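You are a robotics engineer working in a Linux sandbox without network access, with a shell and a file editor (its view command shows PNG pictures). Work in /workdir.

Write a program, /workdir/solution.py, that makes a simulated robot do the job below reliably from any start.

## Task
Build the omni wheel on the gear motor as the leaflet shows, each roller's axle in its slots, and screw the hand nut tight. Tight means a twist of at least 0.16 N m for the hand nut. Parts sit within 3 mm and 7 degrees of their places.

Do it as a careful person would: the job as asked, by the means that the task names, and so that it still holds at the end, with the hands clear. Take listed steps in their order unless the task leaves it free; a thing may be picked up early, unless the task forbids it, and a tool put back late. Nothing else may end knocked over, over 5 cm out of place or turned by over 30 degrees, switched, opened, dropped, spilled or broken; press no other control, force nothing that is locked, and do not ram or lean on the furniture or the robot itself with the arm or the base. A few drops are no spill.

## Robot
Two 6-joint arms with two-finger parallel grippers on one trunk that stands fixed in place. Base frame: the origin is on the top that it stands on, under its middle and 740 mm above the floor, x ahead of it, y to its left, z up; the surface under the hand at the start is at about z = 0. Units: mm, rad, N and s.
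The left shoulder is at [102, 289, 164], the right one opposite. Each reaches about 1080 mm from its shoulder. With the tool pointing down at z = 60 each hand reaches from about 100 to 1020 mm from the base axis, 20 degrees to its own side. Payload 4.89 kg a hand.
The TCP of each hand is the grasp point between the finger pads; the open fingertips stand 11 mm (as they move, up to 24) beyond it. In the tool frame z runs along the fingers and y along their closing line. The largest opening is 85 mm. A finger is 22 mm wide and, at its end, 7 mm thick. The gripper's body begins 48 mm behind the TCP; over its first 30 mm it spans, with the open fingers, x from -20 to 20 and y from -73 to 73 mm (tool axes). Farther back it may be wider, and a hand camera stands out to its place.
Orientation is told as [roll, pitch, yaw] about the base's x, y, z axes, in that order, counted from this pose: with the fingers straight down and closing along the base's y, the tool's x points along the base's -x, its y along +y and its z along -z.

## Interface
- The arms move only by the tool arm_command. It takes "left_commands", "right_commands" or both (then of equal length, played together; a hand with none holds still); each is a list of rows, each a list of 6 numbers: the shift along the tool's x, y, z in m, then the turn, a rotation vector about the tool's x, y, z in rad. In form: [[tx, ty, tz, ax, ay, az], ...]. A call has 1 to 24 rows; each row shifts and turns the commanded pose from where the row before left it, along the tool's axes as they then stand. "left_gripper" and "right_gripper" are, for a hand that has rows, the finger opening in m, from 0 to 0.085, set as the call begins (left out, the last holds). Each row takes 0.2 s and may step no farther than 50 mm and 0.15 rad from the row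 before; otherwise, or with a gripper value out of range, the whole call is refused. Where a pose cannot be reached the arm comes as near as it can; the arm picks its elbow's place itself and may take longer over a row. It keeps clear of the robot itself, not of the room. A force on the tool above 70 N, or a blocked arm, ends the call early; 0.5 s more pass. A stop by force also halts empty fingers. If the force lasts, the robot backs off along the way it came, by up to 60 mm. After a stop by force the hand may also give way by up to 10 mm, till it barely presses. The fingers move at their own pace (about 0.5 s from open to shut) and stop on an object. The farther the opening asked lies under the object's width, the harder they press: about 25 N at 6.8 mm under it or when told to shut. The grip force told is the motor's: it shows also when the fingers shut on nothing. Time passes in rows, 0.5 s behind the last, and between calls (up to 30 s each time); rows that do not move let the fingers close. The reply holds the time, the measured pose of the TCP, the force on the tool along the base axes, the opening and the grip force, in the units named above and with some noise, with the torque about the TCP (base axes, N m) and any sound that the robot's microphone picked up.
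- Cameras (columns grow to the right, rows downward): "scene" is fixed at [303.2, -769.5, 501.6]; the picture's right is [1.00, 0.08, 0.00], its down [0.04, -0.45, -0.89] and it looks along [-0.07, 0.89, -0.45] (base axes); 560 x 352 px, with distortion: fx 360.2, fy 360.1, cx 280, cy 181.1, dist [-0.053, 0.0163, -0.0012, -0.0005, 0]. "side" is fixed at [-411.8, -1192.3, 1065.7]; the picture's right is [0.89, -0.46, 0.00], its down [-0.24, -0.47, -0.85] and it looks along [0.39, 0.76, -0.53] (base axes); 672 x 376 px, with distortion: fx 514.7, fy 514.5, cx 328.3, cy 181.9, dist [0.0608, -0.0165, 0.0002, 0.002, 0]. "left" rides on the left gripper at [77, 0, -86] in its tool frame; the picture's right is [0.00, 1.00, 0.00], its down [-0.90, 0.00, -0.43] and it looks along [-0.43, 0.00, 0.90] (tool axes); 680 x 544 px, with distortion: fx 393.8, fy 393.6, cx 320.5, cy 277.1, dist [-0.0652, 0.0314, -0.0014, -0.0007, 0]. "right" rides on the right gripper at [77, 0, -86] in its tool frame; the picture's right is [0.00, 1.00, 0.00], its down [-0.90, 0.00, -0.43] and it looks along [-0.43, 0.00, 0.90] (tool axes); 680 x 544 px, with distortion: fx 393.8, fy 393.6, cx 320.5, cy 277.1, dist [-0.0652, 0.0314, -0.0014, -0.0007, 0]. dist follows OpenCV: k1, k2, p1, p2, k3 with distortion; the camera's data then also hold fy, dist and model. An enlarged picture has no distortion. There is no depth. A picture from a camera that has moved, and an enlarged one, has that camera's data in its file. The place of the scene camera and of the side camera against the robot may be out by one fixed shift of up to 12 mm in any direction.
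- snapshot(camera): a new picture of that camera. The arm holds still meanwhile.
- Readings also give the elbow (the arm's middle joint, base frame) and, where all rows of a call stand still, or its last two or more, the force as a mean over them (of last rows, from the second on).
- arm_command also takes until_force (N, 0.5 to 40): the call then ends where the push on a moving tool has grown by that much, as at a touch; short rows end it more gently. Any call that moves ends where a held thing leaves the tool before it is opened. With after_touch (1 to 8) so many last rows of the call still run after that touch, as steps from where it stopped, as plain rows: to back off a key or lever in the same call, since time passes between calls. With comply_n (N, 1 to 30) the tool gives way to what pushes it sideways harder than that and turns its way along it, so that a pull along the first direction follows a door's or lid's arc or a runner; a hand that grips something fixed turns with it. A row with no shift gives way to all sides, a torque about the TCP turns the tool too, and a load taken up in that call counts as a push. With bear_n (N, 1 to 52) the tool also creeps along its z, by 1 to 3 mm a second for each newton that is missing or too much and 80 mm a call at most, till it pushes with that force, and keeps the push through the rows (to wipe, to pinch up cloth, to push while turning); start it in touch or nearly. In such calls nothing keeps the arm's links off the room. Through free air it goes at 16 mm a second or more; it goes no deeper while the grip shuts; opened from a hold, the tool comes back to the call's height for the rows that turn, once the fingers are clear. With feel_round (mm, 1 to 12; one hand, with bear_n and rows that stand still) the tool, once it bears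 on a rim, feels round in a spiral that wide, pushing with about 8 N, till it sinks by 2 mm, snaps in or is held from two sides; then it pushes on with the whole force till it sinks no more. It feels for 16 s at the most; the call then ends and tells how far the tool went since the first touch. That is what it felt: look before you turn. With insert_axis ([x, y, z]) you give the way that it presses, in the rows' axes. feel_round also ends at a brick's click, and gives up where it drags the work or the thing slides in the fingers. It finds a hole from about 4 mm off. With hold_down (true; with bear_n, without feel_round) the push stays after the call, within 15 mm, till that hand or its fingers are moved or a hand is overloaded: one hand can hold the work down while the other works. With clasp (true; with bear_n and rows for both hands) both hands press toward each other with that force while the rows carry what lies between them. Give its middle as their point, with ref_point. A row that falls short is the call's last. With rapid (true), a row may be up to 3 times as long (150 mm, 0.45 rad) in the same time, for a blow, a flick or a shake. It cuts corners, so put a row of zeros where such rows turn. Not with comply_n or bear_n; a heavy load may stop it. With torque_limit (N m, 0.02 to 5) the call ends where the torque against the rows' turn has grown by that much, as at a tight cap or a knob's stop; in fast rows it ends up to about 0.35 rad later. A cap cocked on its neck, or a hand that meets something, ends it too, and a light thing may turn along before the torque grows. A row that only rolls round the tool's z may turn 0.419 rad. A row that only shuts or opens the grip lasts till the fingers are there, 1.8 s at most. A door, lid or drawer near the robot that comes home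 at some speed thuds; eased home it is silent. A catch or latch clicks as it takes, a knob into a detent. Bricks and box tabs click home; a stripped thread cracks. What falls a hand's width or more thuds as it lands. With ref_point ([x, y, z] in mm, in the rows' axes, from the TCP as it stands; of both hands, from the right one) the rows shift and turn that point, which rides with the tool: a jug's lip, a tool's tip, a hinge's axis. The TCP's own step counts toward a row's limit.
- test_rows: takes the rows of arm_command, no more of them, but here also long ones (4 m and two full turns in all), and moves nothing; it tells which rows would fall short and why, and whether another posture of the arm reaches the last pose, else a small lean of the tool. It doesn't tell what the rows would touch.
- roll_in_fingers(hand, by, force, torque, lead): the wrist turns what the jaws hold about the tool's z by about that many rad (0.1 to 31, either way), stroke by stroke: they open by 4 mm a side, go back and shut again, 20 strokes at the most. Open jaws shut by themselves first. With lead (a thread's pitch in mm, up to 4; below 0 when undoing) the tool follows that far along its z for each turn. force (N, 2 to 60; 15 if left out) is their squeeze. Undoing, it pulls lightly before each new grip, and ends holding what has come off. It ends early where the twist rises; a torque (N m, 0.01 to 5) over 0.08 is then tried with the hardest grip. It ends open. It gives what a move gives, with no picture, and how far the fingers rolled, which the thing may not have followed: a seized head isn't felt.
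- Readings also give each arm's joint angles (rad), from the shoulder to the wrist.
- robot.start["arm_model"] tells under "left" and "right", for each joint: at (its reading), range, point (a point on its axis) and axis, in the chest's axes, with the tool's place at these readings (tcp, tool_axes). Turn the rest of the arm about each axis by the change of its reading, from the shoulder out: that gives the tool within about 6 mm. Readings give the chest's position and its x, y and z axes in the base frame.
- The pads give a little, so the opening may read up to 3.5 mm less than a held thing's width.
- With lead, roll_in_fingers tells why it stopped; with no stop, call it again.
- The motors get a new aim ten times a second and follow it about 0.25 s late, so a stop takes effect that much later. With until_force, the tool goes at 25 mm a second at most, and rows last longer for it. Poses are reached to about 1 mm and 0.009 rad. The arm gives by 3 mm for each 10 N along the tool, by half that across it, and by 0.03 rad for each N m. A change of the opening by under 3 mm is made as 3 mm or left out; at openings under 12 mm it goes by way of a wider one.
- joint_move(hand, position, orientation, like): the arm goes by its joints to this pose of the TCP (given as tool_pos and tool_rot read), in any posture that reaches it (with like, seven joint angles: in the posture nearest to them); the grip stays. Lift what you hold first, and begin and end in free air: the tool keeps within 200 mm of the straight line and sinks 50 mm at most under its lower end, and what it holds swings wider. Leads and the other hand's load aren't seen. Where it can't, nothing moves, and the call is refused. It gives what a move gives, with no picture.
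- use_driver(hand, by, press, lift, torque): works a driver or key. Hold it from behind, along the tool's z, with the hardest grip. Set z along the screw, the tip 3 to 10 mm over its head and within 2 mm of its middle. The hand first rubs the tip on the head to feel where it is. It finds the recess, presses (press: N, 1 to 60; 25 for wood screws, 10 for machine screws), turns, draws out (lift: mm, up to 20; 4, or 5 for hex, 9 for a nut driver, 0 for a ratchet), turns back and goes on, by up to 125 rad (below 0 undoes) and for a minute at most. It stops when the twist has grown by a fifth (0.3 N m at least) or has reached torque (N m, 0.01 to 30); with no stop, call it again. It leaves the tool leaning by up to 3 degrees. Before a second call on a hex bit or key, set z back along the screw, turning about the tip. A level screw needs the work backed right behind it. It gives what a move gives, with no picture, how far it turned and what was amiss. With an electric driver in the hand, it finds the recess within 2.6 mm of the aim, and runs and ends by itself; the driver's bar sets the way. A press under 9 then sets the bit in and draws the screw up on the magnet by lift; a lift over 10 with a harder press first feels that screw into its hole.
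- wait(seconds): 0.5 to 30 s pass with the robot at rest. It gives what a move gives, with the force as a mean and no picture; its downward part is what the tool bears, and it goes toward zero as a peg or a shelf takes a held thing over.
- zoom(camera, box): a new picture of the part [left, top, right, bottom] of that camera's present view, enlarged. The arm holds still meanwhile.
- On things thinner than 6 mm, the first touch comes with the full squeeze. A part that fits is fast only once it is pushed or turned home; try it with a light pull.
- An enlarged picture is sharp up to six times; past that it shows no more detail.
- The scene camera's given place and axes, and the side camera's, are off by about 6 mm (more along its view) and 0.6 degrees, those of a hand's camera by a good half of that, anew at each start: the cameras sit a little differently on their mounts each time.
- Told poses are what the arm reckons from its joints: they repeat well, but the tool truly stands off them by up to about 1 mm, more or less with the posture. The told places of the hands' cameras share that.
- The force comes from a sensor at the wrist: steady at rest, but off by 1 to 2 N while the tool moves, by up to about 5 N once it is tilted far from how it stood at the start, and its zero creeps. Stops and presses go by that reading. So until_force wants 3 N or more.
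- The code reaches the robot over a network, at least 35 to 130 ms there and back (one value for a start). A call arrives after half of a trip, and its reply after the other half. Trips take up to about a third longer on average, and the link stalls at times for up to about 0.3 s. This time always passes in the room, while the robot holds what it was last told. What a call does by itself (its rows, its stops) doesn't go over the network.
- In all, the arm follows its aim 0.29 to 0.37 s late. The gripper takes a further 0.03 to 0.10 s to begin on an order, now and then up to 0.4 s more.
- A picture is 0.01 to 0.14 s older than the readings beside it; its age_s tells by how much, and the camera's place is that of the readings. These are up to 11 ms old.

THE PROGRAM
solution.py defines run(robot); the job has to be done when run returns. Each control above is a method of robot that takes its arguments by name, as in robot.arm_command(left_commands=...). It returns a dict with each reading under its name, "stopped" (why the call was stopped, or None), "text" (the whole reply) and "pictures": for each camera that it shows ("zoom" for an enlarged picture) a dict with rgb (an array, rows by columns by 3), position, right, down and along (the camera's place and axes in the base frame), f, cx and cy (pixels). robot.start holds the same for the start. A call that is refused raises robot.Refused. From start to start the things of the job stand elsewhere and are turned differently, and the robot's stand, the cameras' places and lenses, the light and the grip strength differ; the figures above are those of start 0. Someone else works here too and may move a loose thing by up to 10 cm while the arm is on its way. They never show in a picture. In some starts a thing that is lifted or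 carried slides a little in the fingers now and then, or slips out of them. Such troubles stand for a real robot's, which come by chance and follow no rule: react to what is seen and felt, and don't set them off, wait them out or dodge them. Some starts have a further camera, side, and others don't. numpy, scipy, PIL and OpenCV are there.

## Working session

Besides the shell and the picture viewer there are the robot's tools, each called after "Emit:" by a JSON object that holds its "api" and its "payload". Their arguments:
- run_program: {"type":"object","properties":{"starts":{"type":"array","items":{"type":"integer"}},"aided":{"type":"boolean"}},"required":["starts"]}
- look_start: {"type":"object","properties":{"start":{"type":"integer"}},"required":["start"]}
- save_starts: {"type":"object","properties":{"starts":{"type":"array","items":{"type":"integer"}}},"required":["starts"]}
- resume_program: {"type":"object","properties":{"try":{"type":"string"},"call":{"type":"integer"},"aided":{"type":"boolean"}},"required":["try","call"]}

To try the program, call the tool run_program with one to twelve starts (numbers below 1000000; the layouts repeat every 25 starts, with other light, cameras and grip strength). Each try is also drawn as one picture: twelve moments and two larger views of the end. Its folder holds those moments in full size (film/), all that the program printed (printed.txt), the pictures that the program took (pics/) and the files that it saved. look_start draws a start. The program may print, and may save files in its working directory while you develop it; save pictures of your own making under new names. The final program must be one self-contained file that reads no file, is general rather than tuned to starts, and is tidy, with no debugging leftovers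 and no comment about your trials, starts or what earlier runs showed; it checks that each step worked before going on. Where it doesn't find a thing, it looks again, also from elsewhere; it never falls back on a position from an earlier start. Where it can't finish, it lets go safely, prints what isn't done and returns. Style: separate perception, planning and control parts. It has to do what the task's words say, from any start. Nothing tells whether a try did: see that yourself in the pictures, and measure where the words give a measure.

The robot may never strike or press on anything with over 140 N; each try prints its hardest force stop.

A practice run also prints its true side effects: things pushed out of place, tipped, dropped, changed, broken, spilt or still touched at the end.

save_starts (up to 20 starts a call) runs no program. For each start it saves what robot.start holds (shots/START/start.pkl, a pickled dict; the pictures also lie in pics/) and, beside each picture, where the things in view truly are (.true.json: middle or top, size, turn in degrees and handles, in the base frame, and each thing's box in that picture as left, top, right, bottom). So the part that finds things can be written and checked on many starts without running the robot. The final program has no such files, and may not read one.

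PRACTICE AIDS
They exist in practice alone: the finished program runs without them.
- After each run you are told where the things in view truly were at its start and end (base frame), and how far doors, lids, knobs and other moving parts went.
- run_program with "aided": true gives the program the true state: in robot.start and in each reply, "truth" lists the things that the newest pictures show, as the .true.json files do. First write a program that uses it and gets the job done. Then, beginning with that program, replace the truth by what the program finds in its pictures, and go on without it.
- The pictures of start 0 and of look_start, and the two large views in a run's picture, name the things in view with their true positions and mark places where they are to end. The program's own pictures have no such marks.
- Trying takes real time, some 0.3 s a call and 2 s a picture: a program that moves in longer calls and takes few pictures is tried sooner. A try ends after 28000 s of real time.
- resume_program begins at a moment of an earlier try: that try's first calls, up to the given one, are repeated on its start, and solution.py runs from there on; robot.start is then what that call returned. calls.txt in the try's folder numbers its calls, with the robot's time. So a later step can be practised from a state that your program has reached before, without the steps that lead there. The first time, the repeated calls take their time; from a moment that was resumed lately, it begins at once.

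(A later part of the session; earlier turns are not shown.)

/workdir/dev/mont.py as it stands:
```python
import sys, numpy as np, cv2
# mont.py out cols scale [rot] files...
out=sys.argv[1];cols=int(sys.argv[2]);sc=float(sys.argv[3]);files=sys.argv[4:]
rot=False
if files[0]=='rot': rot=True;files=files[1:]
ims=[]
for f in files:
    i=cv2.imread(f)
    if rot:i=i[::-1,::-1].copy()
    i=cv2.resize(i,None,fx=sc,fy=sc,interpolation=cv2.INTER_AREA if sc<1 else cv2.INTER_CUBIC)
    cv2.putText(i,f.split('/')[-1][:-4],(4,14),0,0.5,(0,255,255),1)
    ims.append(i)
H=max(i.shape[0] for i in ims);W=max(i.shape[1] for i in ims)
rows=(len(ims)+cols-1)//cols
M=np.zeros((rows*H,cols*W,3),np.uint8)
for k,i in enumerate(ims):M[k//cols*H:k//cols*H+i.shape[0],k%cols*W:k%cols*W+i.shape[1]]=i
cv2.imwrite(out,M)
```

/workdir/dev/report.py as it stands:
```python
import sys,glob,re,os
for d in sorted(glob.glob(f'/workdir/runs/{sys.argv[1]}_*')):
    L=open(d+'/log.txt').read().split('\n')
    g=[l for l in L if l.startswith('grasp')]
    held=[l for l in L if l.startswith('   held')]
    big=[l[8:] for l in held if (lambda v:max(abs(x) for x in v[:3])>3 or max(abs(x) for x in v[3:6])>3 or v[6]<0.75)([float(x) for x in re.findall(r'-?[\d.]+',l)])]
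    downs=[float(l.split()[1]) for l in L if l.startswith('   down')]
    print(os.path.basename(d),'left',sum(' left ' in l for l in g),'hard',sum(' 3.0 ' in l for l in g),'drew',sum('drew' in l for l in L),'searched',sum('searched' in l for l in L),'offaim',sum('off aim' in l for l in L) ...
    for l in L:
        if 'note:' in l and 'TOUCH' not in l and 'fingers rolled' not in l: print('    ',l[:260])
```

Emit:
{"api": "run_program", "payload": {"starts": [18,9,10,12,15,17,19,20,21,22,23,24]}}

```text
start 18: the program ran to its end; ended at 695 s after 362 calls; force stops 0; side effects: none; picture: runs/021_start18/film.png
truly, at the start (base frame, mm): blue spoke plate middle [445.0, 463.0, 7.0], turned 3.0 degrees; roller middle [208.0, 498.0, 20.0], turned -98.0 degrees; roller middle [201.0, 446.0, 20.0], turned -98.0 degrees; roller middle [194.0, 395.0, 20.0], turned -98.0 degrees; roller middle [187.0, 343.0, 20.0], turned -98.0 degrees; roller middle [180.0, 292.0, 20.0], turned -98.0 degrees; white spoke plate middle [398.0, 252.0, 15.0], turned -58.0 degrees; roller middle [120.0, 115.0, 20.0], turned -74.0 degrees; roller middle [135.0, 65.0, 20.0], turned -74.0 degrees; roller middle [150.0, 15.0, 20.0], turned -74.0 degrees; roller middle [164.0, -34.0, 20.0], turned -74.0 degrees; roller middle [180.0, -86.0, 20.0], turned -74.0 degrees; green spoke plate middle [403.0, -16.0, 5.0], turned -57.0 degrees; hand nut middle [36.0, -120.0, 10.0], turned 30.0 degrees; leaflet middle [628.0, 107.0, 133.0], turned -91.0 degrees; drive wheel middle [335.0, 1040.0, 18.0], turned -90.0 degrees
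truly, at the end (base frame, mm): blue spoke plate middle [267.0, 131.0, 53.0], turned -18.0 degrees; roller middle [304.0, 81.0, 85.0], turned 126.0 degrees; roller middle [212.0, 148.0, 85.0], turned 162.0 degrees; roller middle [327.0, 148.0, 85.0], turned -162.0 degrees; roller middle [270.0, 190.0, 85.0], turned 90.0 degrees; roller middle [305.0, 178.0, 56.0], turned 54.0 degrees; white spoke plate middle [270.0, 130.0, 75.0], turned -90.0 degrees; roller middle [235.0, 178.0, 56.0], turned -54.0 degrees; roller middle [327.0, 112.0, 56.0], turned 162.0 degrees; roller middle [270.0, 70.0, 56.0], turned 90.0 degrees; roller middle [213.0, 110.0, 56.0], turned 18.0 degrees; roller middle [236.0, 81.0, 85.0], turned 54.0 degrees; green spoke plate middle [274.0, 129.0, 94.0], turned -18.0 degrees; hand nut middle [270.0, 130.0, 109.0], turned 149.0 degrees
[call 361] Done: the wheel is built and its hand nut is tight.

start 9: the program ran to its end; ended at 713 s after 371 calls; force stops 0; side effects: none; picture: runs/021_start9/film.png
truly, at the start (base frame, mm): blue spoke plate middle [335.0, 359.0, 7.0], turned -172.0 degrees; roller middle [189.0, 362.0, 20.0], turned -101.0 degrees; roller middle [179.0, 311.0, 20.0], turned -101.0 degrees; roller middle [169.0, 260.0, 20.0], turned -101.0 degrees; roller middle [159.0, 209.0, 20.0], turned -101.0 degrees; roller middle [149.0, 158.0, 20.0], turned -101.0 degrees; white spoke plate middle [418.0, 135.0, 15.0], turned -92.0 degrees; roller middle [98.0, 79.0, 20.0], turned -89.0 degrees; roller middle [99.0, 27.0, 20.0], turned -89.0 degrees; roller middle [100.0, -25.0, 20.0], turned -89.0 degrees; roller middle [101.0, -77.0, 20.0], turned -89.0 degrees; roller middle [101.0, -131.0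, 20.0], turned -89.0 degrees; green spoke plate middle [436.0, -160.0, 5.0], turned -116.0 degrees; hand nut middle [343.0, -327.0, 10.0], turned -64.0 degrees; leaflet middle [624.0, 177.0, 133.0], turned -84.0 degrees
truly, at the end (base frame, mm): blue spoke plate middle [273.0, 81.0, 53.0], turned -162.0 degrees; roller middle [305.0, 32.0, 85.0], turned 126.0 degrees; roller middle [327.0, 99.0, 85.0], turned -162.0 degrees; roller middle [272.0, 20.0, 56.0], turned 90.0 degrees; roller middle [214.0, 60.0, 56.0], turned 18.0 degrees; roller middle [305.0, 128.0, 56.0], turned -126.0 degrees; white spoke plate middle [270.0, 80.0, 75.0], turned -90.0 degrees; roller middle [327.0, 62.0, 56.0], turned 162.0 degrees; roller middle [235.0, 128.0, 56.0], turned -54.0 degrees; roller middle [271.0, 140.0, 85.0], turned -90.0 degrees; roller middle [235.0, 32.0, 85.0], turned 54.0 degrees; roller middle [213.0, 98.0, 85.0], turned -18.0 degrees; green spoke plate middle [270.0, 77.0, 94.0], turned -90.0 degrees; hand nut middle [270.0, 80.0, 109.0], turned 133.0 degrees
[call 175] Looking again: the roller doesn't show where it was seen.
[call 370] Done: the wheel is built and its hand nut is tight.

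start 10: the program ran to its end; ended at 730 s after 347 calls; force stops 0; side effects: none; picture: runs/021_start10/film.png
truly, at the start (base frame, mm): blue spoke plate middle [377.0, 533.0, 7.0], turned -64.0 degrees; roller middle [209.0, 479.0, 20.0], turned -97.0 degrees; roller middle [202.0, 427.0, 20.0], turned -97.0 degrees; roller middle [196.0, 376.0, 20.0], turned -97.0 degrees; roller middle [189.0, 324.0, 20.0], turned -97.0 degrees; roller middle [182.0, 272.0, 20.0], turned -97.0 degrees; white spoke plate middle [384.0, 180.0, 15.0], turned 176.0 degrees; roller middle [172.0, 4.0, 20.0], turned -97.0 degrees; roller middle [165.0, -47.0, 20.0], turned -97.0 degrees; roller middle [158.0, -99.0, 20.0], turned -97.0 degrees; roller middle [151.0, -151.0, 20.0], turned -97.0 degrees; roller middle [144.0, -204.0, 20.0], turned -97.0 degrees; green spoke plate middle [410.0, -41.0, 5.0], turned 110.0 degrees; hand nut middle [264.0, -158.0, 10.0], turned 66.0 degrees; leaflet middle [636.0, 86.0, 133.0], turned -87.0 degrees; roller holder middle [158.0, -100.0, 11.0], turned -97.0 degrees
truly, at the end (base frame, mm): blue spoke plate middle [273.0, 131.0, 53.0], turned -162.0 degrees; roller middle [214.0, 148.0, 85.0], turned 162.0 degrees; roller middle [234.0, 82.0, 85.0], turned 54.0 degrees; roller middle [270.0, 190.0, 85.0], turned 90.0 degrees; roller middle [306.0, 177.0, 56.0], turned -126.0 degrees; roller middle [235.0, 178.0, 56.0], turned -54.0 degrees; white spoke plate middle [270.0, 130.0, 75.0], turned -162.0 degrees; roller middle [327.0, 112.0, 56.0], turned 162.0 degrees; roller middle [271.0, 70.0, 56.0], turned 90.0 degrees; roller middle [213.0, 113.0, 56.0], turned 18.0 degrees; roller middle [327.0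, 148.0, 85.0], turned 18.0 degrees; roller middle [304.0, 81.0, 85.0], turned -54.0 degrees; green spoke plate middle [268.0, 132.0, 94.0], turned 126.0 degrees; hand nut middle [270.0, 130.0, 109.0], turned -140.0 degrees
[call 346] Done: the wheel is built and its hand nut is tight.

start 12: the program ran to its end; ended at 672 s after 335 calls; force stops 0; side effects: none; picture: runs/021_start12/film.png
truly, at the start (base frame, mm): blue spoke plate middle [322.0, 473.0, 7.0], turned 52.0 degrees; roller middle [160.0, 307.0, 20.0], turned -89.0 degrees; roller middle [161.0, 255.0, 20.0], turned -89.0 degrees; roller middle [162.0, 203.0, 20.0], turned -89.0 degrees; roller middle [163.0, 151.0, 20.0], turned -89.0 degrees; roller middle [164.0, 99.0, 20.0], turned -89.0 degrees; white spoke plate middle [438.0, 194.0, 15.0], turned 90.0 degrees; roller middle [159.0, 36.0, 20.0], turned -88.0 degrees; roller middle [161.0, -16.0, 20.0], turned -88.0 degrees; roller middle [162.0, -68.0, 20.0], turned -88.0 degrees; roller middle [163.0, -120.0, 20.0], turned -88.0 degrees; roller middle [165.0, -173.0, 20.0], turned -88.0 degrees; green spoke plate middle [314.0, -90.0, 5.0], turned 179.0 degrees; hand nut middle [330.0, -208.0, 10.0], turned -137.0 degrees; leaflet middle [635.0, 45.0, 133.0], turned -87.0 degrees
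truly, at the end (base frame, mm): blue spoke plate middle [267.0, 81.0, 53.0], turned -18.0 degrees; roller middle [214.0, 98.0, 85.0], turned -18.0 degrees; roller middle [235.0, 32.0, 85.0], turned -126.0 degrees; roller middle [213.0, 61.0, 56.0], turned -162.0 degrees; roller middle [269.0, 20.0, 56.0], turned -90.0 degrees; roller middle [327.0, 61.0, 56.0], turned -18.0 degrees; white spoke plate middle [270.0, 80.0, 75.0], turned 126.0 degrees; roller middle [235.0, 128.0, 56.0], turned -54.0 degrees; roller middle [306.0, 128.0, 56.0], turned 54.0 degrees; roller middle [270.0, 140.0, 85.0], turned -90.0 degrees; roller middle [327.0, 99.0, 85.0], turned -162.0 degrees; roller middle [305.0, 32.0, 85.0], turned -54.0 degrees; green spoke plate middle [267.0, 79.0, 94.0], turned -162.0 degrees; hand nut middle [270.0, 80.0, 109.0], turned 4.0 degrees
[call 333] Done: the wheel is built and its hand nut is tight.

start 15: the program ran to its end; ended at 727 s after 367 calls; force stops 0; side effects: none; picture: runs/021_start15/film.png
truly, at the start (base frame, mm): blue spoke plate middle [483.0, 444.0, 7.0], turned -61.0 degrees; roller middle [263.0, 459.0, 20.0], turned -94.0 degrees; roller middle [259.0, 407.0, 20.0], turned -94.0 degrees; roller middle [256.0, 355.0, 20.0], turned -94.0 degrees; roller middle [253.0, 303.0, 20.0], turned -94.0 degrees; roller middle [250.0, 251.0, 20.0], turned -94.0 degrees; white spoke plate middle [437.0, 159.0, 15.0], turned -163.0 degrees; roller middle [162.0, -68.0, 20.0], turned -73.0 degrees; roller middle [177.0, -118.0, 20.0], turned -73.0 degrees; roller middle [192.0, -167.0, 20.0], turned -73.0 degrees; roller middle [207.0, -217.0, 20.0], turned -73.0 degrees; roller middle [223.0, -268.0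, 20.0], turned -73.0 degrees; green spoke plate middle [422.0, -52.0, 5.0], turned 96.0 degrees; hand nut middle [305.0, -223.0, 10.0], turned -133.0 degrees; leaflet middle [650.0, -2.0, 133.0], turned -90.0 degrees
truly, at the end (base frame, mm): blue spoke plate middle [273.0, 81.0, 53.0], turned -162.0 degrees; roller middle [305.0, 30.0, 85.0], turned -55.0 degrees; roller middle [327.0, 99.0, 85.0], turned -162.0 degrees; roller middle [270.0, 140.0, 85.0], turned -90.0 degrees; roller middle [304.0, 128.0, 56.0], turned -126.0 degrees; roller middle [326.0, 60.0, 56.0], turned -18.0 degrees; white spoke plate middle [270.0, 80.0, 75.0], turned -162.0 degrees; roller middle [234.0, 128.0, 56.0], turned -54.0 degrees; roller middle [269.0, 20.0, 56.0], turned -90.0 degrees; roller middle [213.0, 61.0, 56.0], turned -162.0 degrees; roller middle [234.0, 33.0, 85.0], turned -126.0 degrees; roller middle [213.0, 98.0, 85.0], turned -18.0 degrees; green spoke plate middle [268.0, 82.0, 94.0], turned 126.0 degrees; hand nut middle [270.0, 80.0, 109.0], turned 4.0 degrees
[call 50] Looking again: the blue plate slipped out of the fingers.
[call 366] Done: the wheel is built and its hand nut is tight.

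start 17: the program ran to its end; ended at 683 s after 348 calls; force stops 0; side effects: none; picture: runs/021_start17/film.png
truly, at the start (base frame, mm): blue spoke plate middle [478.0, 367.0, 7.0], turned -29.0 degrees; roller middle [167.0, 286.0, 20.0], turned -120.0 degrees; roller middle [142.0, 241.0, 20.0], turned -120.0 degrees; roller middle [116.0, 196.0, 20.0], turned -120.0 degrees; roller middle [90.0, 151.0, 20.0], turned -120.0 degrees; roller middle [64.0, 106.0, 20.0], turned -120.0 degrees; white spoke plate middle [388.0, 138.0, 15.0], turned -139.0 degrees; roller middle [112.0, 8.0, 20.0], turned -65.0 degrees; roller middle [134.0, -39.0, 20.0], turned -65.0 degrees; roller middle [156.0, -86.0, 20.0], turned -65.0 degrees; roller middle [177.0, -134.0, 20.0], turned -65.0 degrees; roller middle [200.0, -182.0, 20.0], turned -65.0 degrees; green spoke plate middle [355.0, -134.0, 5.0], turned -175.0 degrees; hand nut middle [371.0, -315.0, 10.0], turned -42.0 degrees; leaflet middle [639.0, 41.0, 133.0], turned -91.0 degrees
truly, at the end (base frame, mm): blue spoke plate middle [268.0, 77.0, 53.0], turned 54.0 degrees; roller middle [328.0, 98.0, 85.0], turned 18.0 degrees; roller middle [270.0, 140.0, 85.0], turned -90.0 degrees; roller middle [235.0, 128.0, 56.0], turned -54.0 degrees; roller middle [327.0, 62.0, 56.0], turned 162.0 degrees; roller middle [235.0, 32.0, 85.0], turned 54.0 degrees; white spoke plate middle [270.0, 80.0, 75.0], turned -162.0 degrees; roller middle [305.0, 128.0, 56.0], turned -126.0 degrees; roller middle [212.0, 62.0, 56.0], turned -162.0 degrees; roller middle [270.0, 20.0, 56.0], turned -90.0 degrees; roller middle [214.0, 98.0, 85.0], turned -18.0 degrees; roller middle [306.0, 32.0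, 85.0], turned -54.0 degrees; green spoke plate middle [267.0, 79.0, 94.0], turned -162.0 degrees; hand nut middle [270.0, 80.0, 109.0], turned 144.0 degrees
[call 53] Looking again: the roller doesn't show where it was seen.
[call 347] Done: the wheel is built and its hand nut is tight.

start 19: the program ran to its end; ended at 706 s after 346 calls; force stops 0; side effects: none; picture: runs/021_start19/film.png
truly, at the start (base frame, mm): blue spoke plate middle [441.0, 437.0, 7.0], turned 168.0 degrees; roller middle [109.0, 293.0, 20.0], turned -83.0 degrees; roller middle [115.0, 242.0, 20.0], turned -83.0 degrees; roller middle [122.0, 190.0, 20.0], turned -83.0 degrees; roller middle [128.0, 139.0, 20.0], turned -83.0 degrees; roller middle [135.0, 87.0, 20.0], turned -83.0 degrees; white spoke plate middle [402.0, 170.0, 15.0], turned 114.0 degrees; roller middle [235.0, -40.0, 20.0], turned -90.0 degrees; roller middle [235.0, -92.0, 20.0], turned -90.0 degrees; roller middle [235.0, -144.0, 20.0], turned -90.0 degrees; roller middle [235.0, -196.0, 20.0], turned -90.0 degrees; roller middle [235.0, -250.0, 20.0], turned -90.0 degrees; green spoke plate middle [400.0, -167.0, 5.0], turned -67.0 degrees; hand nut middle [92.0, -169.0, 10.0], turned -23.0 degrees; leaflet middle [632.0, -5.0, 133.0], turned -94.0 degrees; roller holder middle [235.0, -145.0, 11.0], turned -90.0 degrees
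truly, at the end (base frame, mm): blue spoke plate middle [272.0, 77.0, 53.0], turned 127.0 degrees; roller middle [328.0, 98.0, 85.0], turned 18.0 degrees; roller middle [270.0, 140.0, 85.0], turned 91.0 degrees; roller middle [214.0, 60.0, 56.0], turned -162.0 degrees; roller middle [271.0, 20.0, 56.0], turned -90.0 degrees; roller middle [234.0, 127.0, 56.0], turned -53.0 degrees; white spoke plate middle [270.0, 80.0, 75.0], turned 126.0 degrees; roller middle [327.0, 61.0, 56.0], turned -17.0 degrees; roller middle [306.0, 128.0, 56.0], turned 54.0 degrees; roller middle [234.0, 32.0, 85.0], turned -126.0 degrees; roller middle [213.0, 98.0, 85.0], turned -18.0 degrees; roller middle [305.0, 32.0, 85.0], turned -54.0 degrees; green spoke plate middle [273.0, 79.0, 94.0], turned -17.0 degrees; hand nut middle [270.0, 80.0, 109.0], turned 75.0 degrees
[call 345] Done: the wheel is built and its hand nut is tight.

start 20: the program ran to its end; ended at 642 s after 323 calls; force stops 0; side effects: none; picture: runs/021_start20/film.png
truly, at the start (base frame, mm): blue spoke plate middle [506.0, 337.0, 7.0], turned -34.0 degrees; roller middle [201.0, 288.0, 20.0], turned -120.0 degrees; roller middle [175.0, 243.0, 20.0], turned -120.0 degrees; roller middle [150.0, 198.0, 20.0], turned -120.0 degrees; roller middle [124.0, 152.0, 20.0], turned -120.0 degrees; roller middle [98.0, 107.0, 20.0], turned -120.0 degrees; white spoke plate middle [361.0, 207.0, 15.0], turned -56.0 degrees; roller middle [138.0, -64.0, 20.0], turned -75.0 degrees; roller middle [152.0, -114.0, 20.0], turned -75.0 degrees; roller middle [165.0, -164.0, 20.0], turned -75.0 degrees; roller middle [179.0, -214.0, 20.0], turned -75.0 degrees; roller middle [193.0, -266.0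, 20.0], turned -75.0 degrees; green spoke plate middle [413.0, -8.0, 5.0], turned -62.0 degrees; hand nut middle [344.0, -309.0, 10.0], turned 36.0 degrees; leaflet middle [645.0, -20.0, 133.0], turned -89.0 degrees; roller holder middle [165.0, -165.0, 11.0], turned -75.0 degrees
truly, at the end (base frame, mm): blue spoke plate middle [268.0, 77.0, 53.0], turned 54.0 degrees; roller middle [271.0, 140.0, 85.0], turned -90.0 degrees; roller middle [235.0, 128.0, 56.0], turned 126.0 degrees; roller middle [214.0, 61.0, 56.0], turned -162.0 degrees; roller middle [306.0, 128.0, 56.0], turned 54.0 degrees; roller middle [328.0, 62.0, 56.0], turned 162.0 degrees; white spoke plate middle [270.0, 80.0, 75.0], turned -90.0 degrees; roller middle [271.0, 20.0, 56.0], turned -90.0 degrees; roller middle [234.0, 32.0, 85.0], turned -126.0 degrees; roller middle [327.0, 99.0, 85.0], turned -162.0 degrees; roller middle [214.0, 99.0, 85.0], turned -18.0 degrees; roller middle [305.0, 31.0, 85.0], turned -54.0 degrees; green spoke plate middle [273.0, 79.0, 94.0], turned -18.0 degrees; hand nut middle [270.0, 80.0, 109.0], turned -140.0 degrees
[call 322] Done: the wheel is built and its hand nut is tight.

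start 21: the program ran to its end; ended at 644 s after 320 calls; force stops 0; side effects: none; picture: runs/021_start21/film.png
truly, at the start (base frame, mm): blue spoke plate middle [432.0, 352.0, 7.0], turned 78.0 degrees; roller middle [148.0, 248.0, 20.0], turned -99.0 degrees; roller middle [140.0, 197.0, 20.0], turned -99.0 degrees; roller middle [132.0, 145.0, 20.0], turned -99.0 degrees; roller middle [125.0, 94.0, 20.0], turned -99.0 degrees; roller middle [117.0, 42.0, 20.0], turned -99.0 degrees; white spoke plate middle [376.0, 130.0, 15.0], turned 25.0 degrees; roller middle [267.0, -114.0, 20.0], turned -95.0 degrees; roller middle [263.0, -166.0, 20.0], turned -95.0 degrees; roller middle [258.0, -218.0, 20.0], turned -95.0 degrees; roller middle [254.0, -270.0, 20.0], turned -95.0 degrees; roller middle [249.0, -323.0, 20.0], turned -95.0 degrees; green spoke plate middle [404.0, -160.0, 5.0], turned -92.0 degrees; hand nut middle [164.0, -61.0, 10.0], turned -175.0 degrees; leaflet middle [620.0, -52.0, 133.0], turned -96.0 degrees; roller holder middle [258.0, -219.0, 11.0], turned -95.0 degrees
truly, at the end (base frame, mm): blue spoke plate middle [272.0, -22.0, 53.0], turned 126.0 degrees; roller middle [214.0, -2.0, 85.0], turned -17.0 degrees; roller middle [327.0, -1.0, 85.0], turned 19.0 degrees; roller middle [269.0, 39.0, 85.0], turned -89.0 degrees; roller middle [326.0, -38.0, 56.0], turned 162.0 degrees; white spoke plate middle [270.0, -20.0, 75.0], turned 55.0 degrees; roller middle [305.0, 29.0, 56.0], turned -126.0 degrees; roller middle [213.0, -39.0, 56.0], turned 18.0 degrees; roller middle [271.0, -79.0, 56.0], turned 90.0 degrees; roller middle [236.0, -69.0, 85.0], turned 54.0 degrees; roller middle [306.0,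 -69.0, 85.0], turned -53.0 degrees; green spoke plate middle [270.0, -23.0, 94.0], turned -89.0 degrees; hand nut middle [270.0, -20.0, 109.0], turned -71.0 degrees
[call 319] Done: the wheel is built and its hand nut is tight.

start 22: the program ran to its end; ended at 770 s after 400 calls; force stops 0; side effects: none; picture: runs/021_start22/film.png
truly, at the start (base frame, mm): blue spoke plate middle [399.0, 457.0, 7.0], turned -162.0 degrees; roller middle [195.0, 374.0, 20.0], turned -83.0 degrees; roller middle [201.0, 323.0, 20.0], turned -83.0 degrees; roller middle [207.0, 271.0, 20.0], turned -83.0 degrees; roller middle [213.0, 220.0, 20.0], turned -83.0 degrees; roller middle [220.0, 168.0, 20.0], turned -83.0 degrees; white spoke plate middle [402.0, 199.0, 15.0], turned -56.0 degrees; roller middle [246.0, -17.0, 20.0], turned -84.0 degrees; roller middle [252.0, -69.0, 20.0], turned -84.0 degrees; roller middle [257.0, -121.0, 20.0], turned -84.0 degrees; roller middle [262.0, -172.0, 20.0], turned -84.0 degrees; roller middle [268.0, -226.0, 20.0], turned -84.0 degrees; green spoke plate middle [436.0, -137.0, 5.0], turned 174.0 degrees; hand nut middle [239.0, -326.0, 10.0], turned 72.0 degrees; leaflet middle [631.0, 130.0, 133.0], turned -89.0 degrees; roller holder middle [257.0, -121.0, 11.0], turned -84.0 degrees
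truly, at the end (base frame, mm): blue spoke plate middle [272.0, 77.0, 53.0], turned 126.0 degrees; roller middle [213.0, 97.0, 85.0], turned 162.0 degrees; roller middle [235.0, 31.0, 85.0], turned 54.0 degrees; roller middle [214.0, 61.0, 56.0], turned 18.0 degrees; roller middle [270.0, 20.0, 56.0], turned -90.0 degrees; roller middle [326.0, 60.0, 56.0], turned -18.0 degrees; white spoke plate middle [270.0, 80.0, 75.0], turned -18.0 degrees; roller middle [235.0, 128.0, 56.0], turned -54.0 degrees; roller middle [305.0, 128.0, 56.0], turned -126.0 degrees; roller middle [270.0, 139.0, 85.0], turned -90.0 degrees; roller middle [327.0, 99.0, 85.0], turned -162.0 degrees; roller middle [306.0, 31.0, 85.0], turned -54.0 degrees; green spoke plate middle [267.0, 79.0, 94.0], turned -162.0 degrees; hand nut middle [270.0, 80.0, 109.0], turned -140.0 degrees
[call 299] Looking again: the green plate slipped out of the fingers.
[call 347] Looking again: the hand nut has to be taken anew to go to its place.
[call 399] Done: the wheel is built and its hand nut is tight.

start 23: the program ran to its end; ended at 666 s after 340 calls; force stops 0; side effects: none; picture: runs/021_start23/film.png
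truly, at the start (base frame, mm): blue spoke plate middle [371.0, 349.0, 7.0], turned 168.0 degrees; roller middle [210.0, 294.0, 20.0], turned -98.0 degrees; roller middle [203.0, 242.0, 20.0], turned -98.0 degrees; roller middle [195.0, 191.0, 20.0], turned -98.0 degrees; roller middle [188.0, 139.0, 20.0], turned -98.0 degrees; roller middle [180.0, 88.0, 20.0], turned -98.0 degrees; white spoke plate middle [388.0, 133.0, 15.0], turned -17.0 degrees; roller middle [220.0, -130.0, 20.0], turned -92.0 degrees; roller middle [218.0, -182.0, 20.0], turned -92.0 degrees; roller middle [216.0, -234.0, 20.0], turned -92.0 degrees; roller middle [214.0, -286.0, 20.0], turned -92.0 degrees; roller middle [212.0, -339.0, 20.0], turned -92.0 degrees; green spoke plate middle [390.0, -307.0, 5.0], turned -121.0 degrees; hand nut middle [139.0, -57.0, 10.0], turned 133.0 degrees; leaflet middle [629.0, -132.0, 133.0], turned -93.0 degrees
truly, at the end (base frame, mm): blue spoke plate middle [272.0, -23.0, 53.0], turned 126.0 degrees; roller middle [212.0, -2.0, 85.0], turned 162.0 degrees; roller middle [236.0, -69.0, 85.0], turned 54.0 degrees; roller middle [269.0, 40.0, 85.0], turned -90.0 degrees; roller middle [236.0, 29.0, 56.0], turned 126.0 degrees; roller middle [213.0, -39.0, 56.0], turned 18.0 degrees; white spoke plate middle [270.0, -20.0, 75.0], turned -18.0 degrees; roller middle [305.0, 29.0, 56.0], turned -126.0 degrees; roller middle [326.0, -39.0, 56.0], turned -18.0 degrees; roller middle [271.0, -79.0, 56.0], turned 90.0 degrees; roller middle [328.0, -1.0, 85.0], turned 18.0 degrees; roller middle [305.0, -68.0, 85.0], turned -54.0 degrees; green spoke plate middle [270.0, -23.0, 94.0], turned -90.0 degrees; hand nut middle [270.0, -20.0, 109.0],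 turned -69.0 degrees
[call 339] Done: the wheel is built and its hand nut is tight.

start 24: the program ran to its end; ended at 653 s after 327 calls; force stops 0; side effects: none; picture: runs/021_start24/film.png
truly, at the start (base frame, mm): blue spoke plate middle [379.0, 411.0, 7.0], turned 139.0 degrees; roller middle [204.0, 304.0, 20.0], turned -96.0 degrees; roller middle [198.0, 252.0, 20.0], turned -96.0 degrees; roller middle [193.0, 200.0, 20.0], turned -96.0 degrees; roller middle [187.0, 149.0, 20.0], turned -96.0 degrees; roller middle [181.0, 97.0, 20.0], turned -96.0 degrees; white spoke plate middle [366.0, 139.0, 15.0], turned -43.0 degrees; roller middle [235.0, -174.0, 20.0], turned -96.0 degrees; roller middle [229.0, -226.0, 20.0], turned -96.0 degrees; roller middle [223.0, -278.0, 20.0], turned -96.0 degrees; roller middle [218.0, -329.0, 20.0], turned -96.0 degrees; roller middle [212.0, -383.0, 20.0], turned -96.0 degrees; green spoke plate middle [411.0, -185.0, 5.0], turned -69.0 degrees; hand nut middle [92.0, -36.0, 10.0], turned -130.0 degrees; leaflet middle [622.0, -50.0, 133.0], turned -90.0 degrees
truly, at the end (base frame, mm): blue spoke plate middle [273.0, -19.0, 53.0], turned -162.0 degrees; roller middle [213.0, 0.0, 85.0], turned -18.0 degrees; roller middle [233.0, -68.0, 85.0], turned -126.0 degrees; roller middle [271.0, -80.0, 56.0], turned -90.0 degrees; roller middle [327.0, -39.0, 56.0], turned 162.0 degrees; roller middle [306.0, 27.0, 56.0], turned 54.0 degrees; white spoke plate middle [270.0, -20.0, 75.0], turned -18.0 degrees; roller middle [236.0, 29.0, 56.0], turned 126.0 degrees; roller middle [270.0, 40.0, 85.0], turned -90.0 degrees; roller middle [328.0, -2.0, 85.0], turned 18.0 degrees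; roller middle [305.0, -69.0, 85.0], turned 126.0 degrees; green spoke plate middle [273.0, -21.0, 94.0], turned -18.0 degrees; hand nut middle [270.0, -20.0, 109.0], turned 2.0 degrees
[call 326] Done: the wheel is built and its hand nut is tight.
```

```bash
cd /workdir; python3 dev/report.py 021; ls runs/021_start21 | grep -i "inspect\|nut"; ls runs/021_start21/film
```

```text
021_start10 left 1 hard 0 drew 0 searched 0 offaim 2 downs>2 [] held [] nut ["'(270.8 129.3 99.4 | 0.0 "]
021_start12 left 1 hard 0 drew 0 searched 0 offaim 2 downs>2 [] held [] nut ["'(270.0 79.6 98.8 | 0.0 0"]
021_start15 left 2 hard 0 drew 0 searched 0 offaim 1 downs>2 [] held ['(-0.1 -1.9 -1.3 | -0.0 -3.2 -0.1) 0.96 1'] nut ["'(270.4 80.1 99.1 | 0.0 0"]
        note: 93.2 heard: thud / stopped in row 5 (left hand): the held thing left the tool; the commanded pose is now the measured one | at (506.2 358.4 175.8 | 0.2 -0.1 -29.3) [0.2 0.  0.1] [0.01, 0.04, 0.0] 0.0
021_start17 left 0 hard 0 drew 0 searched 0 offaim 0 downs>2 [3.6, 3.1] held [] nut ["'(270.5 78.9 99.4 | 0.0 0"]
021_start18 left 1 hard 1 drew 0 searched 0 offaim 1 downs>2 [] held [] nut ["'(270.7 130.8 99.1 | 0.0 "]
021_start19 left 1 hard 0 drew 0 searched 0 offaim 2 downs>2 [] held [] nut ["'(268.8 80.2 99.4 | 0.0 0"]
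021_start20 left 0 hard 0 drew 0 searched 1 offaim 0 downs>2 [] held [] nut ["'(270.7 79.6 99.6 | 0.0 0"]
021_start21 left 0 hard 0 drew 0 searched 0 offaim 0 downs>2 [] held [] nut ["'(271.2 -20.2 99.3 | 0.0 "]
021_start22 left 1 hard 0 drew 0 searched 0 offaim 1 downs>2 [] held ['(-2.3 -1.9 -1.1 | 0.2 -3.7 0.1) 0.93 1'] nut ["'(270.7 79.7 98.7 | 0.0 0"]
        note: 464.7 stopped in row 4 (right hand): the held thing left the tool; the commanded pose is now the measured one | at (450.5 -89.8 174.9 | -0.2 0.1 23.3) [ 0.3 -0.2  0.5] [0.05, 0.03, 0.0] 0.0
021_start23 left 0 hard 1 drew 0 searched 1 offaim 0 downs>2 [3.6, 3.6] held [] nut ["'(270.5 -19.8 98.9 | 0.0 "]
021_start24 left 0 hard 1 drew 0 searched 1 offaim 0 downs>2 [] held ['(0.5 -1.0 -1.0 | 0.2 -3.3 0.3) 0.94 1', '(-0.0 0.1 -1.3 | 0.1 -4.1 -0.1) 0.97 1'] nut ["'(270.2 -20.0 99.0 | 0.0 "]
021_start9 left 0 hard 0 drew 0 searched 1 offaim 0 downs>2 [3.2, 2.9, 4.3, 3.9, 4.0, 3.4] held [] nut ["'(270.2 78.7 99.9 | 0.0 0"]
dbg_148_inspect.jpg
dbg_269_inspect.jpg
dbg_319_nut.jpg
00_0s.png
01_28s.png
02_52s.png
03_82s.png
04_106s.png
05_135s.png
06_171s.png
07_218s.png
08_276s.png
09_349s.png
10_437s.png
11_644s.png
```

View /workdir/runs/021_start21/film.png

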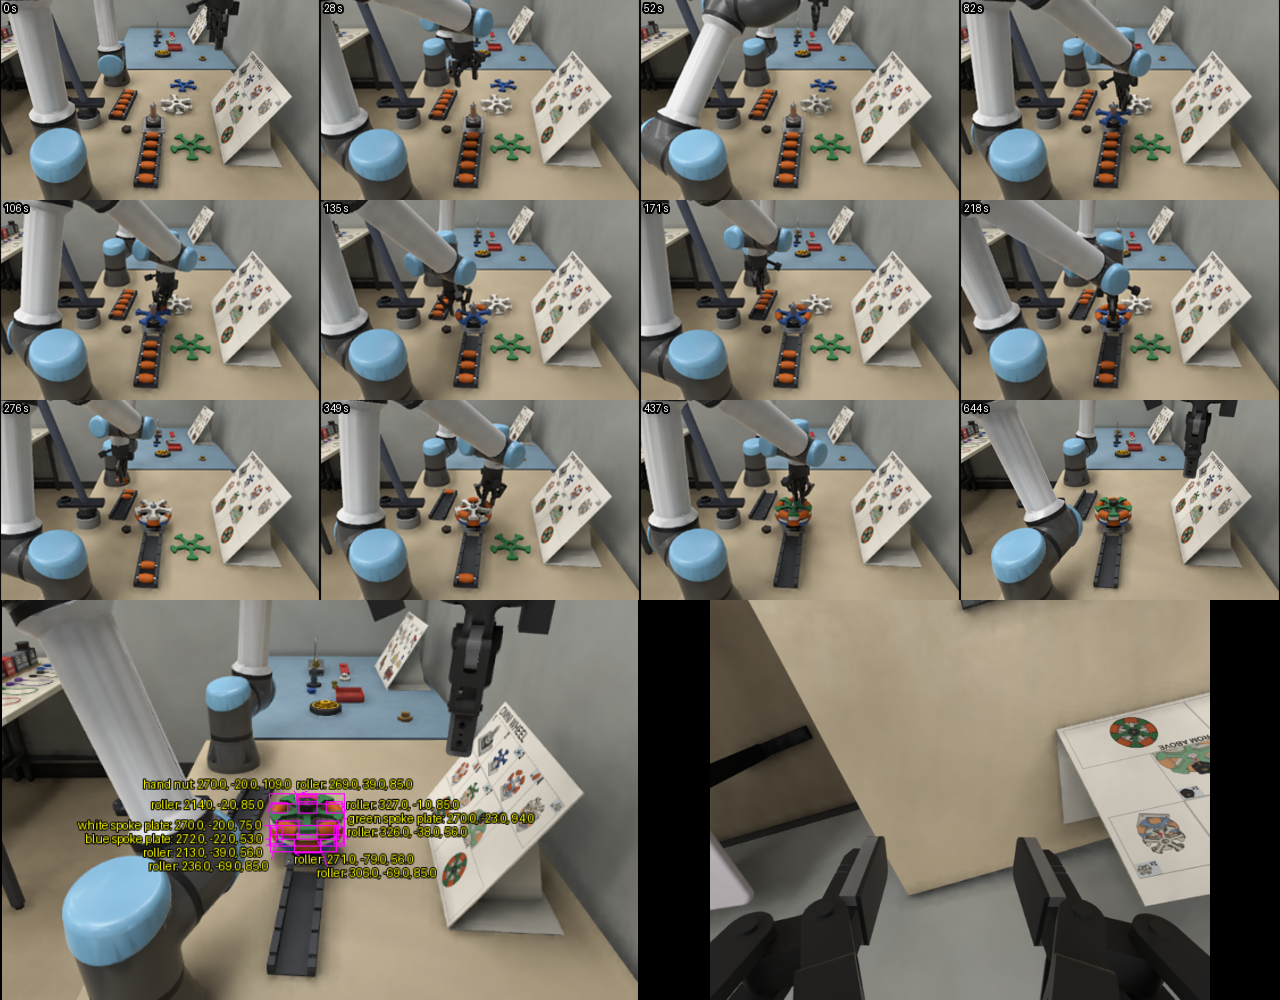

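```bash
cd /workdir; grep -c "seated roller" runs/021_start21/log.txt; grep "^inspected" runs/021_start21/log.txt; for n in 9 17 23 10 19; do echo "--- $n"; grep -h "^calibrated (" runs/021_start$n/log.txt | cut -c1-130; sed -n '/grasp hand nut/,$p' runs/021_start$n/log.txt | grep -v "note.*TOUCH\|rolled\|grip" | cut -c1-130; done; grep -B6 -A3 "Looking" runs/021_start17/log.txt | cut -c1-150
```

```text
20
inspected 6 []
inspected 12 []
--- 9
calibrated (3.3 -2.2 -1.2 | -0.2 0.3 0.0) ['(270.6 78.4 -0.2 | 0.0 0.0 0.2)', '(270.3 78.8 -0.0 | 0.0 0.0 18.4)'] 0.88910992302154
grasp hand nut right (345.2 -329.8 30.1 | 0.0 0.0 -9.2) 0.5 2.0 473.4
   close look (344.9 -331.3 0.0 | 0.0 0.0 8.8) (342.6 -329.0 -0.2 | 0.0 0.0 8.6) 0.99
   setting (271.6 77.6 137.5 | -0.2 -0.1 -161.9) 10.0
   held (0.3 1.3 -0.6 | 0.4 -0.2 0.1) 0.87 1
   down 3.2 (-0.0 0.5 3.2 | 0.0 0.3 0.1) [-0.2 -0.2  1.1] [0.03, 0.07, -0.01]
   down 2.9 (-0.1 0.2 2.9 | -0.2 -0.1 0.1) [-0.8  0.   0.4] [0.05, 0.01, -0.01]
   setting (270.8 78.9 136.9 | 0.2 0.1 -161.8) 10.0
   held (-0.3 0.1 -0.3 | 0.1 -0.0 0.1) 0.87 1
   down 4.3 (-0.4 -0.3 4.3 | -0.2 0.1 -0.0) [-1.3 -0.2  0.6] [0.04, -0.05, -0.01]
   down 3.9 (-0.3 -0.6 3.9 | -0.2 0.1 -0.0) [-1.3  0.3  0.7] [0.04, -0.05, -0.02]
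   setting (271.0 79.1 136.6 | 0.3 0.1 -161.7) 10.0
   held (0.0 -0.0 0.1 | 0.1 -0.0 0.0) 0.86 1
   down 4.0 (-0.1 -0.3 4.0 | 0.3 -0.0 -0.0) [-0.4 -0.4  0.6] [-0.02, 0.05, 0.0]
   down 3.4 (0.2 -0.4 3.4 | 0.3 -0.0 -0.0) [-1.1 -0.5  0.6] [0.03, -0.05, -0.01]
   setting (271.0 79.1 136.7 | 0.4 0.1 -161.6) 10.0
   held (0.3 0.2 -0.2 | 0.1 -0.1 0.0) 0.87 1
   down 1.0 (0.8 -0.2 1.0 | 0.0 -0.1 -0.1) [ 0.5 -1.7 -4. ] [-0.06, -0.04, 0.0]
   turned (269.9 78.7 137.2 | 0.0 -0.1 96.7) [-0.1 -1.   4.7] [-0.02, -0.15, 0.02]
   turned (269.4 79.2 136.9 | 0.2 -0.3 -5.3) [ 2.5 -3.4  3.8] [-0.2, -0.29, 0.0]
   turned (269.9 79.8 136.5 | 0.8 0.2 -107.1) [-0.5 -0.7  3.9] [0.02, -0.01, 0.01]
   pulled 0.09999999999999432 [ 0.3  0.4 -8.9]
nut ['(270.2 78.7 99.9 | 0.0 0.0 60.9)'] (270.3 78.8 98.2 | 0.0 0.0 0.0)
[call 370] Done: the wheel is built and its hand nut is tight.
--- 17
calibrated (-2.0 0.5 -2.1 | 0.2 -0.1 -0.3) ['(270.5 78.8 -0.3 | 0.0 0.0 -0.1)', '(270.5 78.8 -0.1 | 0.0 0.0 18.0)'] 0.946883483599
grasp hand nut right (369.8 -314.9 30.1 | 0.0 0.0 12.1) 0.5 2.0 478.5
   close look (370.2 -316.4 0.0 | 0.0 0.0 30.1) (370.1 -315.1 -0.0 | 0.0 0.0 29.7) 0.98
   setting (271.0 77.4 137.2 | 0.0 -0.1 -162.2) 10.0
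   held (0.4 1.6 -0.5 | 0.2 -0.1 0.0) 0.97 1
   down 1.0 (-0.2 0.0 1.0 | 0.1 -0.0 -0.0) [0.5 1.6 0.2] [-0.16, 0.15, 0.02]
   turned (270.3 79.3 137.4 | 0.1 0.2 96.1) [0.9 0.6 2. ] [-0.21, 0.18, 0.05]
   turned (270.4 79.2 137.1 | 0.0 -0.1 -5.6) [1.  0.2 5.3] [-0.24, 0.24, 0.04]
   turned (270.1 79.1 136.7 | 0.3 -0.2 -107.2) [1.  0.4 5.1] [-0.12, 0.54, 0.04]
   pulled 0.0 [-1.4  2.4 -4.3]
nut ['(270.5 78.9 99.4 | 0.0 0.0 0.2)'] (270.5 78.8 98.5 | 0.0 0.0 0.0)
[call 347] Done: the wheel is built and its hand nut is tight.
--- 23
calibrated (3.8 -0.1 0.8 | -0.1 0.4 0.3) ['(270.4 -20.0 0.0 | 0.0 0.0 -0.1)', '(270.5 -20.0 0.2 | 0.0 0.0 18.0)'] 0.90723645667073
grasp hand nut right (135.3 -55.1 30.1 | 0.0 0.0 42.5) 0.5 2.0 463.4
   close look (136.3 -56.2 0.0 | 0.0 0.0 60.5) (139.3 -56.7 -0.4 | 0.0 0.0 60.7) 0.95
   setting (270.6 -21.1 136.2 | -0.1 -0.2 -162.0) 10.0
   held (0.6 0.9 -0.4 | 0.1 -0.5 0.1) 0.89 1
   down 0.7 (-0.2 -0.3 0.7 | -0.2 0.1 -0.1) [-0.2 -0.1  0.6] [0.0, 0.05, 0.02]
   turned (269.9 -19.3 135.9 | -0.0 0.2 94.2) [-3.6  0.9  3.6] [0.0, -0.11, 0.06]
   turned (270.9 -20.3 135.5 | 0.0 0.2 -10.2) [-0.6 -1.   3.1] [0.04, -0.01, 0.05]
   turned (269.8 -20.8 135.3 | -0.1 0.2 -114.3) [-1.6 -1.2  3.8] [0.04, -0.08, 0.05]
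   pulled 0.0 [-0.1  0.1 -8.6]
nut ['(270.5 -19.8 98.9 | 0.0 0.0 3.3)'] (270.5 -20.0 98.4 | 0.0 0.0 0.0)
[call 339] Done: the wheel is built and its hand nut is tight.
--- 10
calibrated (2.5 -2.0 -2.8 | 0.0 -0.2 0.3) ['(270.3 129.0 -0.0 | 0.0 0.0 -0.3)', '(270.7 129.1 0.0 | 0.0 0.0 17.6)'] 0.850187896718
grasp hand nut right (266.1 -160.5 30.1 | 0.0 0.0 11.9) 0.5 2.0 518.7
   close look (265.8 -159.1 0.0 | 0.0 0.0 65.9) (265.0 -159.0 -0.3 | 0.0 0.0 66.1) 0.94
   setting (271.2 130.5 136.8 | 0.1 0.1 162.2) 10.0
   held (1.4 -1.4 -0.1 | -0.1 -0.2 -0.1) 0.94 1
   down 0.6 (0.5 -0.2 0.6 | 0.1 0.0 0.1) [-0.8 -0.3  0.3] [0.05, -0.1, 0.01]
   turned (270.5 130.3 137.1 | 0.0 0.3 73.8) [-3.2 -0.3  3. ] [0.05, -0.09, 0.05]
   turned (270.8 129.7 136.8 | 0.1 0.3 -14.7) [-3.6  4.2  2.3] [-0.11, -0.28, 0.04]
   turned (270.0 129.2 136.4 | 0.0 0.5 -103.2) [0.9 2.6 2.6] [0.01, -0.01, 0.04]
   pulled 0.0 [ 0.1  0.1 -5.7]
nut ['(270.8 129.3 99.4 | 0.0 0.0 3.7)'] (270.7 129.1 98.1 | 0.0 0.0 0.0)
[call 346] Done: the wheel is built and its hand nut is tight.
--- 19
calibrated (-0.5 0.1 3.7 | -0.1 -0.1 -0.2) ['(269.0 80.0 -0.2 | 0.0 0.0 0.0)', '(269.0 79.9 0.0 | 0.0 0.0 18.1)'] 0.94342316336159
grasp hand nut right (89.8 -170.0 30.1 | 0.0 0.0 68.3) 0.5 2.0 499.5
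   close look (88.4 -169.5 0.0 | 0.0 0.0 50.3) (91.5 -169.0 0.2 | 0.0 0.0 49.2) 0.99
   setting (268.8 81.0 136.3 | -0.1 -0.2 162.0) 10.0
   held (-0.7 -0.6 -0.6 | -0.2 -0.4 -0.1) 0.94 1
   down 1.3 (-0.3 0.1 1.3 | -0.0 0.1 0.2) [ 0.7 -0.3  1.6] [0.0, 0.11, 0.0]
   turned (269.7 80.5 136.5 | -0.1 0.2 72.4) [ 0.5 -0.2  1.2] [0.05, 0.02, 0.04]
   turned (270.0 80.0 136.2 | -0.2 0.1 -17.1) [ 2.1 -3.6  1.8] [0.02, 0.09, 0.04]
   turned (269.5 79.6 136.1 | -0.1 0.1 -106.6) [ 0.5 -0.3  4.2] [-0.05, 0.11, 0.04]
   pulled 0.0 [ 1.   0.8 -8.1]
nut ['(268.8 80.2 99.4 | 0.0 0.0 3.1)'] (269.0 79.9 98.9 | 0.0 0.0 0.0)
[call 345] Done: the wheel is built and its hand nut is tight.
   grip 20.1 -> 20.5 0.1 [-0.3  0.6  0.6]
   seated blue plate (0.1 0.3 -0.2 | -0.1 0.1 -0.2) 0.94 1.00
== step 1 call 49 t 82.4
   grip 36.2 -> 36.3 0.0 [0.4 1.5 0.2]
grasp roller right (108.6 7.9 35.9 | 0.0 0.0 24.8) 0.5 2.0 84.1
   close look (108.6 7.9 20.0 | 0.0 0.0 24.8) (112.7 7.1 19.9 | 0.0 0.0 24.8) 0.71
[call 53] Looking again: the roller doesn't show where it was seen.
   plate (270.7 79.3 45.7 | -0.1 0.1 17.8) 0.97
   seated roller (-0.4 0.9 0.2 | -0.1 0.3 -0.4) 0.29 0.00
   seated roller (-0.0 -0.0 0.4 | 0.1 -0.2 -1.9) 0.29 0.00
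```

```bash
cd /workdir; for n in 17 23; do echo "--- $n"; grep -B7 -A9 -m1 "down 3" runs/021_start$n/log.txt | cut -c1-170; done; ls runs/021_start9 | tail -12; python3 dev/mont.py v/m.png 2 0.9 runs/021_start17/dbg_053_pick.jpg $(ls runs/021_start9/dbg_3*hover.jpg | tail -1)
```

```text
--- 17
grasp roller right (168.4 284.5 35.9 | 0.0 0.0 -29.5) 0.5 2.0 348.6
   close look (168.4 284.5 20.0 | 0.0 0.0 150.5) (168.5 286.0 20.3 | 0.0 0.0 150.2) 0.91
   grip 0 -> 27.6 32.0 [ 0.7  1.7 -0.2]
   setting (330.4 98.4 99.1 | -6.8 -0.3 -71.9) 3.140912969001686
   held (-0.1 0.6 0.8 | 0.0 -0.8 0.0) 0.91 1
   plate (270.5 79.5 59.8 | -0.1 -0.0 18.0) 0.94
   note: 368.7 stopped in row 13 (right hand): TOUCH | at (330.1 98.3 103.7 | -6.8 0.5 -72.1) [0.1 1.8 0.7] [-0.26, 0.11, 0.04] 27.6
   down 3.6 (0.1 0.3 3.7 | 0.0 0.0 -0.1) [0.1 1.8 0.7] [-0.26, 0.11, 0.04]
   note: 371.3 stopped in row 5 (right hand): TOUCH | at (330.0 98.4 103.2 | -6.8 0.5 -72.0) [0.4 1.5 0.4] [-0.25, 0.12, 0.06] 27.6
   down 3.1 (0.0 0.3 3.2 | 0.0 -0.0 -0.0) [0.4 1.5 0.4] [-0.25, 0.12, 0.06]
   setting (329.6 99.4 100.0 | 6.9 0.7 108.1) 3.3001891511476256
   held (-0.0 -0.6 -0.3 | 0.0 -0.2 0.1) 0.97 1
   plate (270.7 79.3 60.1 | -0.1 0.1 18.3) 0.95
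   note: 388.0 stopped in row 15 (right hand): TOUCH | at (329.9 98.7 100.2 | 7.0 0.9 108.5) [-0.2  1.8  0.4] [-0.24, 0.06, 0.05] 27.6
   down 0.1 (-0.7 -0.5 0.2 | -0.0 0.0 0.1) [-0.2  1.8  0.4] [-0.24, 0.06, 0.05]
   grip 34.1 -> 34.1 0.1 [ 0.3  1.8 -0.3]
   plate (270.6 79.1 59.7 | -0.1 0.1 18.2) 0.95
--- 23
grasp roller right (194.2 190.5 35.9 | 0.0 0.0 -8.7) 0.5 2.0 272.6
   close look (194.2 190.5 20.0 | 0.0 0.0 171.3) (195.8 191.1 20.6 | 0.0 0.0 171.9) 0.92
   grip 0 -> 27.6 29.8 [-0.5  0.   0.4]
   setting (270.3 44.2 99.3 | -14.0 0.1 0.1) 3.5807214847884232
   held (-0.7 -0.3 1.0 | -0.0 -0.4 -0.4) 0.91 1
   plate (270.4 -19.8 60.1 | -0.1 0.1 17.8) 0.89
   note: 292.5 stopped in row 13 (right hand): TOUCH | at (270.0 45.0 104.1 | -13.9 0.5 -0.5) [ 0.2 -0.6  0. ] [-0.01, -0.02, 0.06] 27.6
   down 3.6 (0.0 -0.5 3.5 | 0.1 0.1 -0.1) [ 0.2 -0.6  0. ] [-0.01, -0.02, 0.06]
   note: 295.1 stopped in row 5 (right hand): TOUCH | at (269.8 44.9 104.1 | -13.9 0.5 -0.5) [0.  0.3 0.6] [-0.12, -0.05, 0.05] 27.6
   down 3.6 (-0.2 -0.6 3.5 | 0.1 0.1 -0.1) [0.  0.3 0.6] [-0.12, -0.05, 0.05]
   setting (269.9 42.7 100.9 | -7.1 0.5 -0.3) 2.785963411206083
   held (-0.1 0.1 0.2 | -0.0 -0.5 -0.0) 0.91 1
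   plate (270.3 -19.8 60.1 | -0.1 0.1 17.9) 0.89
   note: 305.3 stopped in row 15 (right hand): TOUCH | at (270.0 42.4 101.1 | -7.0 1.1 -0.4) [0.1 0.3 1.1] [-0.08, 0.02, 0.0] 27.6
   down -0.1 (0.1 -0.1 -0.1 | 0.1 0.1 0.0) [0.1 0.3 1.1] [-0.08, 0.02, 0.0]
   grip 34.1 -> 34.1 0.0 [0.2 0.4 0.5]
   plate (270.0 -20.3 60.0 | -0.1 0.1 17.9) 0.90
dbg_327_hover.jpg
dbg_336_hover.jpg
dbg_345_hover.jpg
dbg_354_hover.jpg
dbg_370_nut.jpg
film
film.png
log.txt
pics
printed.txt
solution.py
states.pkl
```

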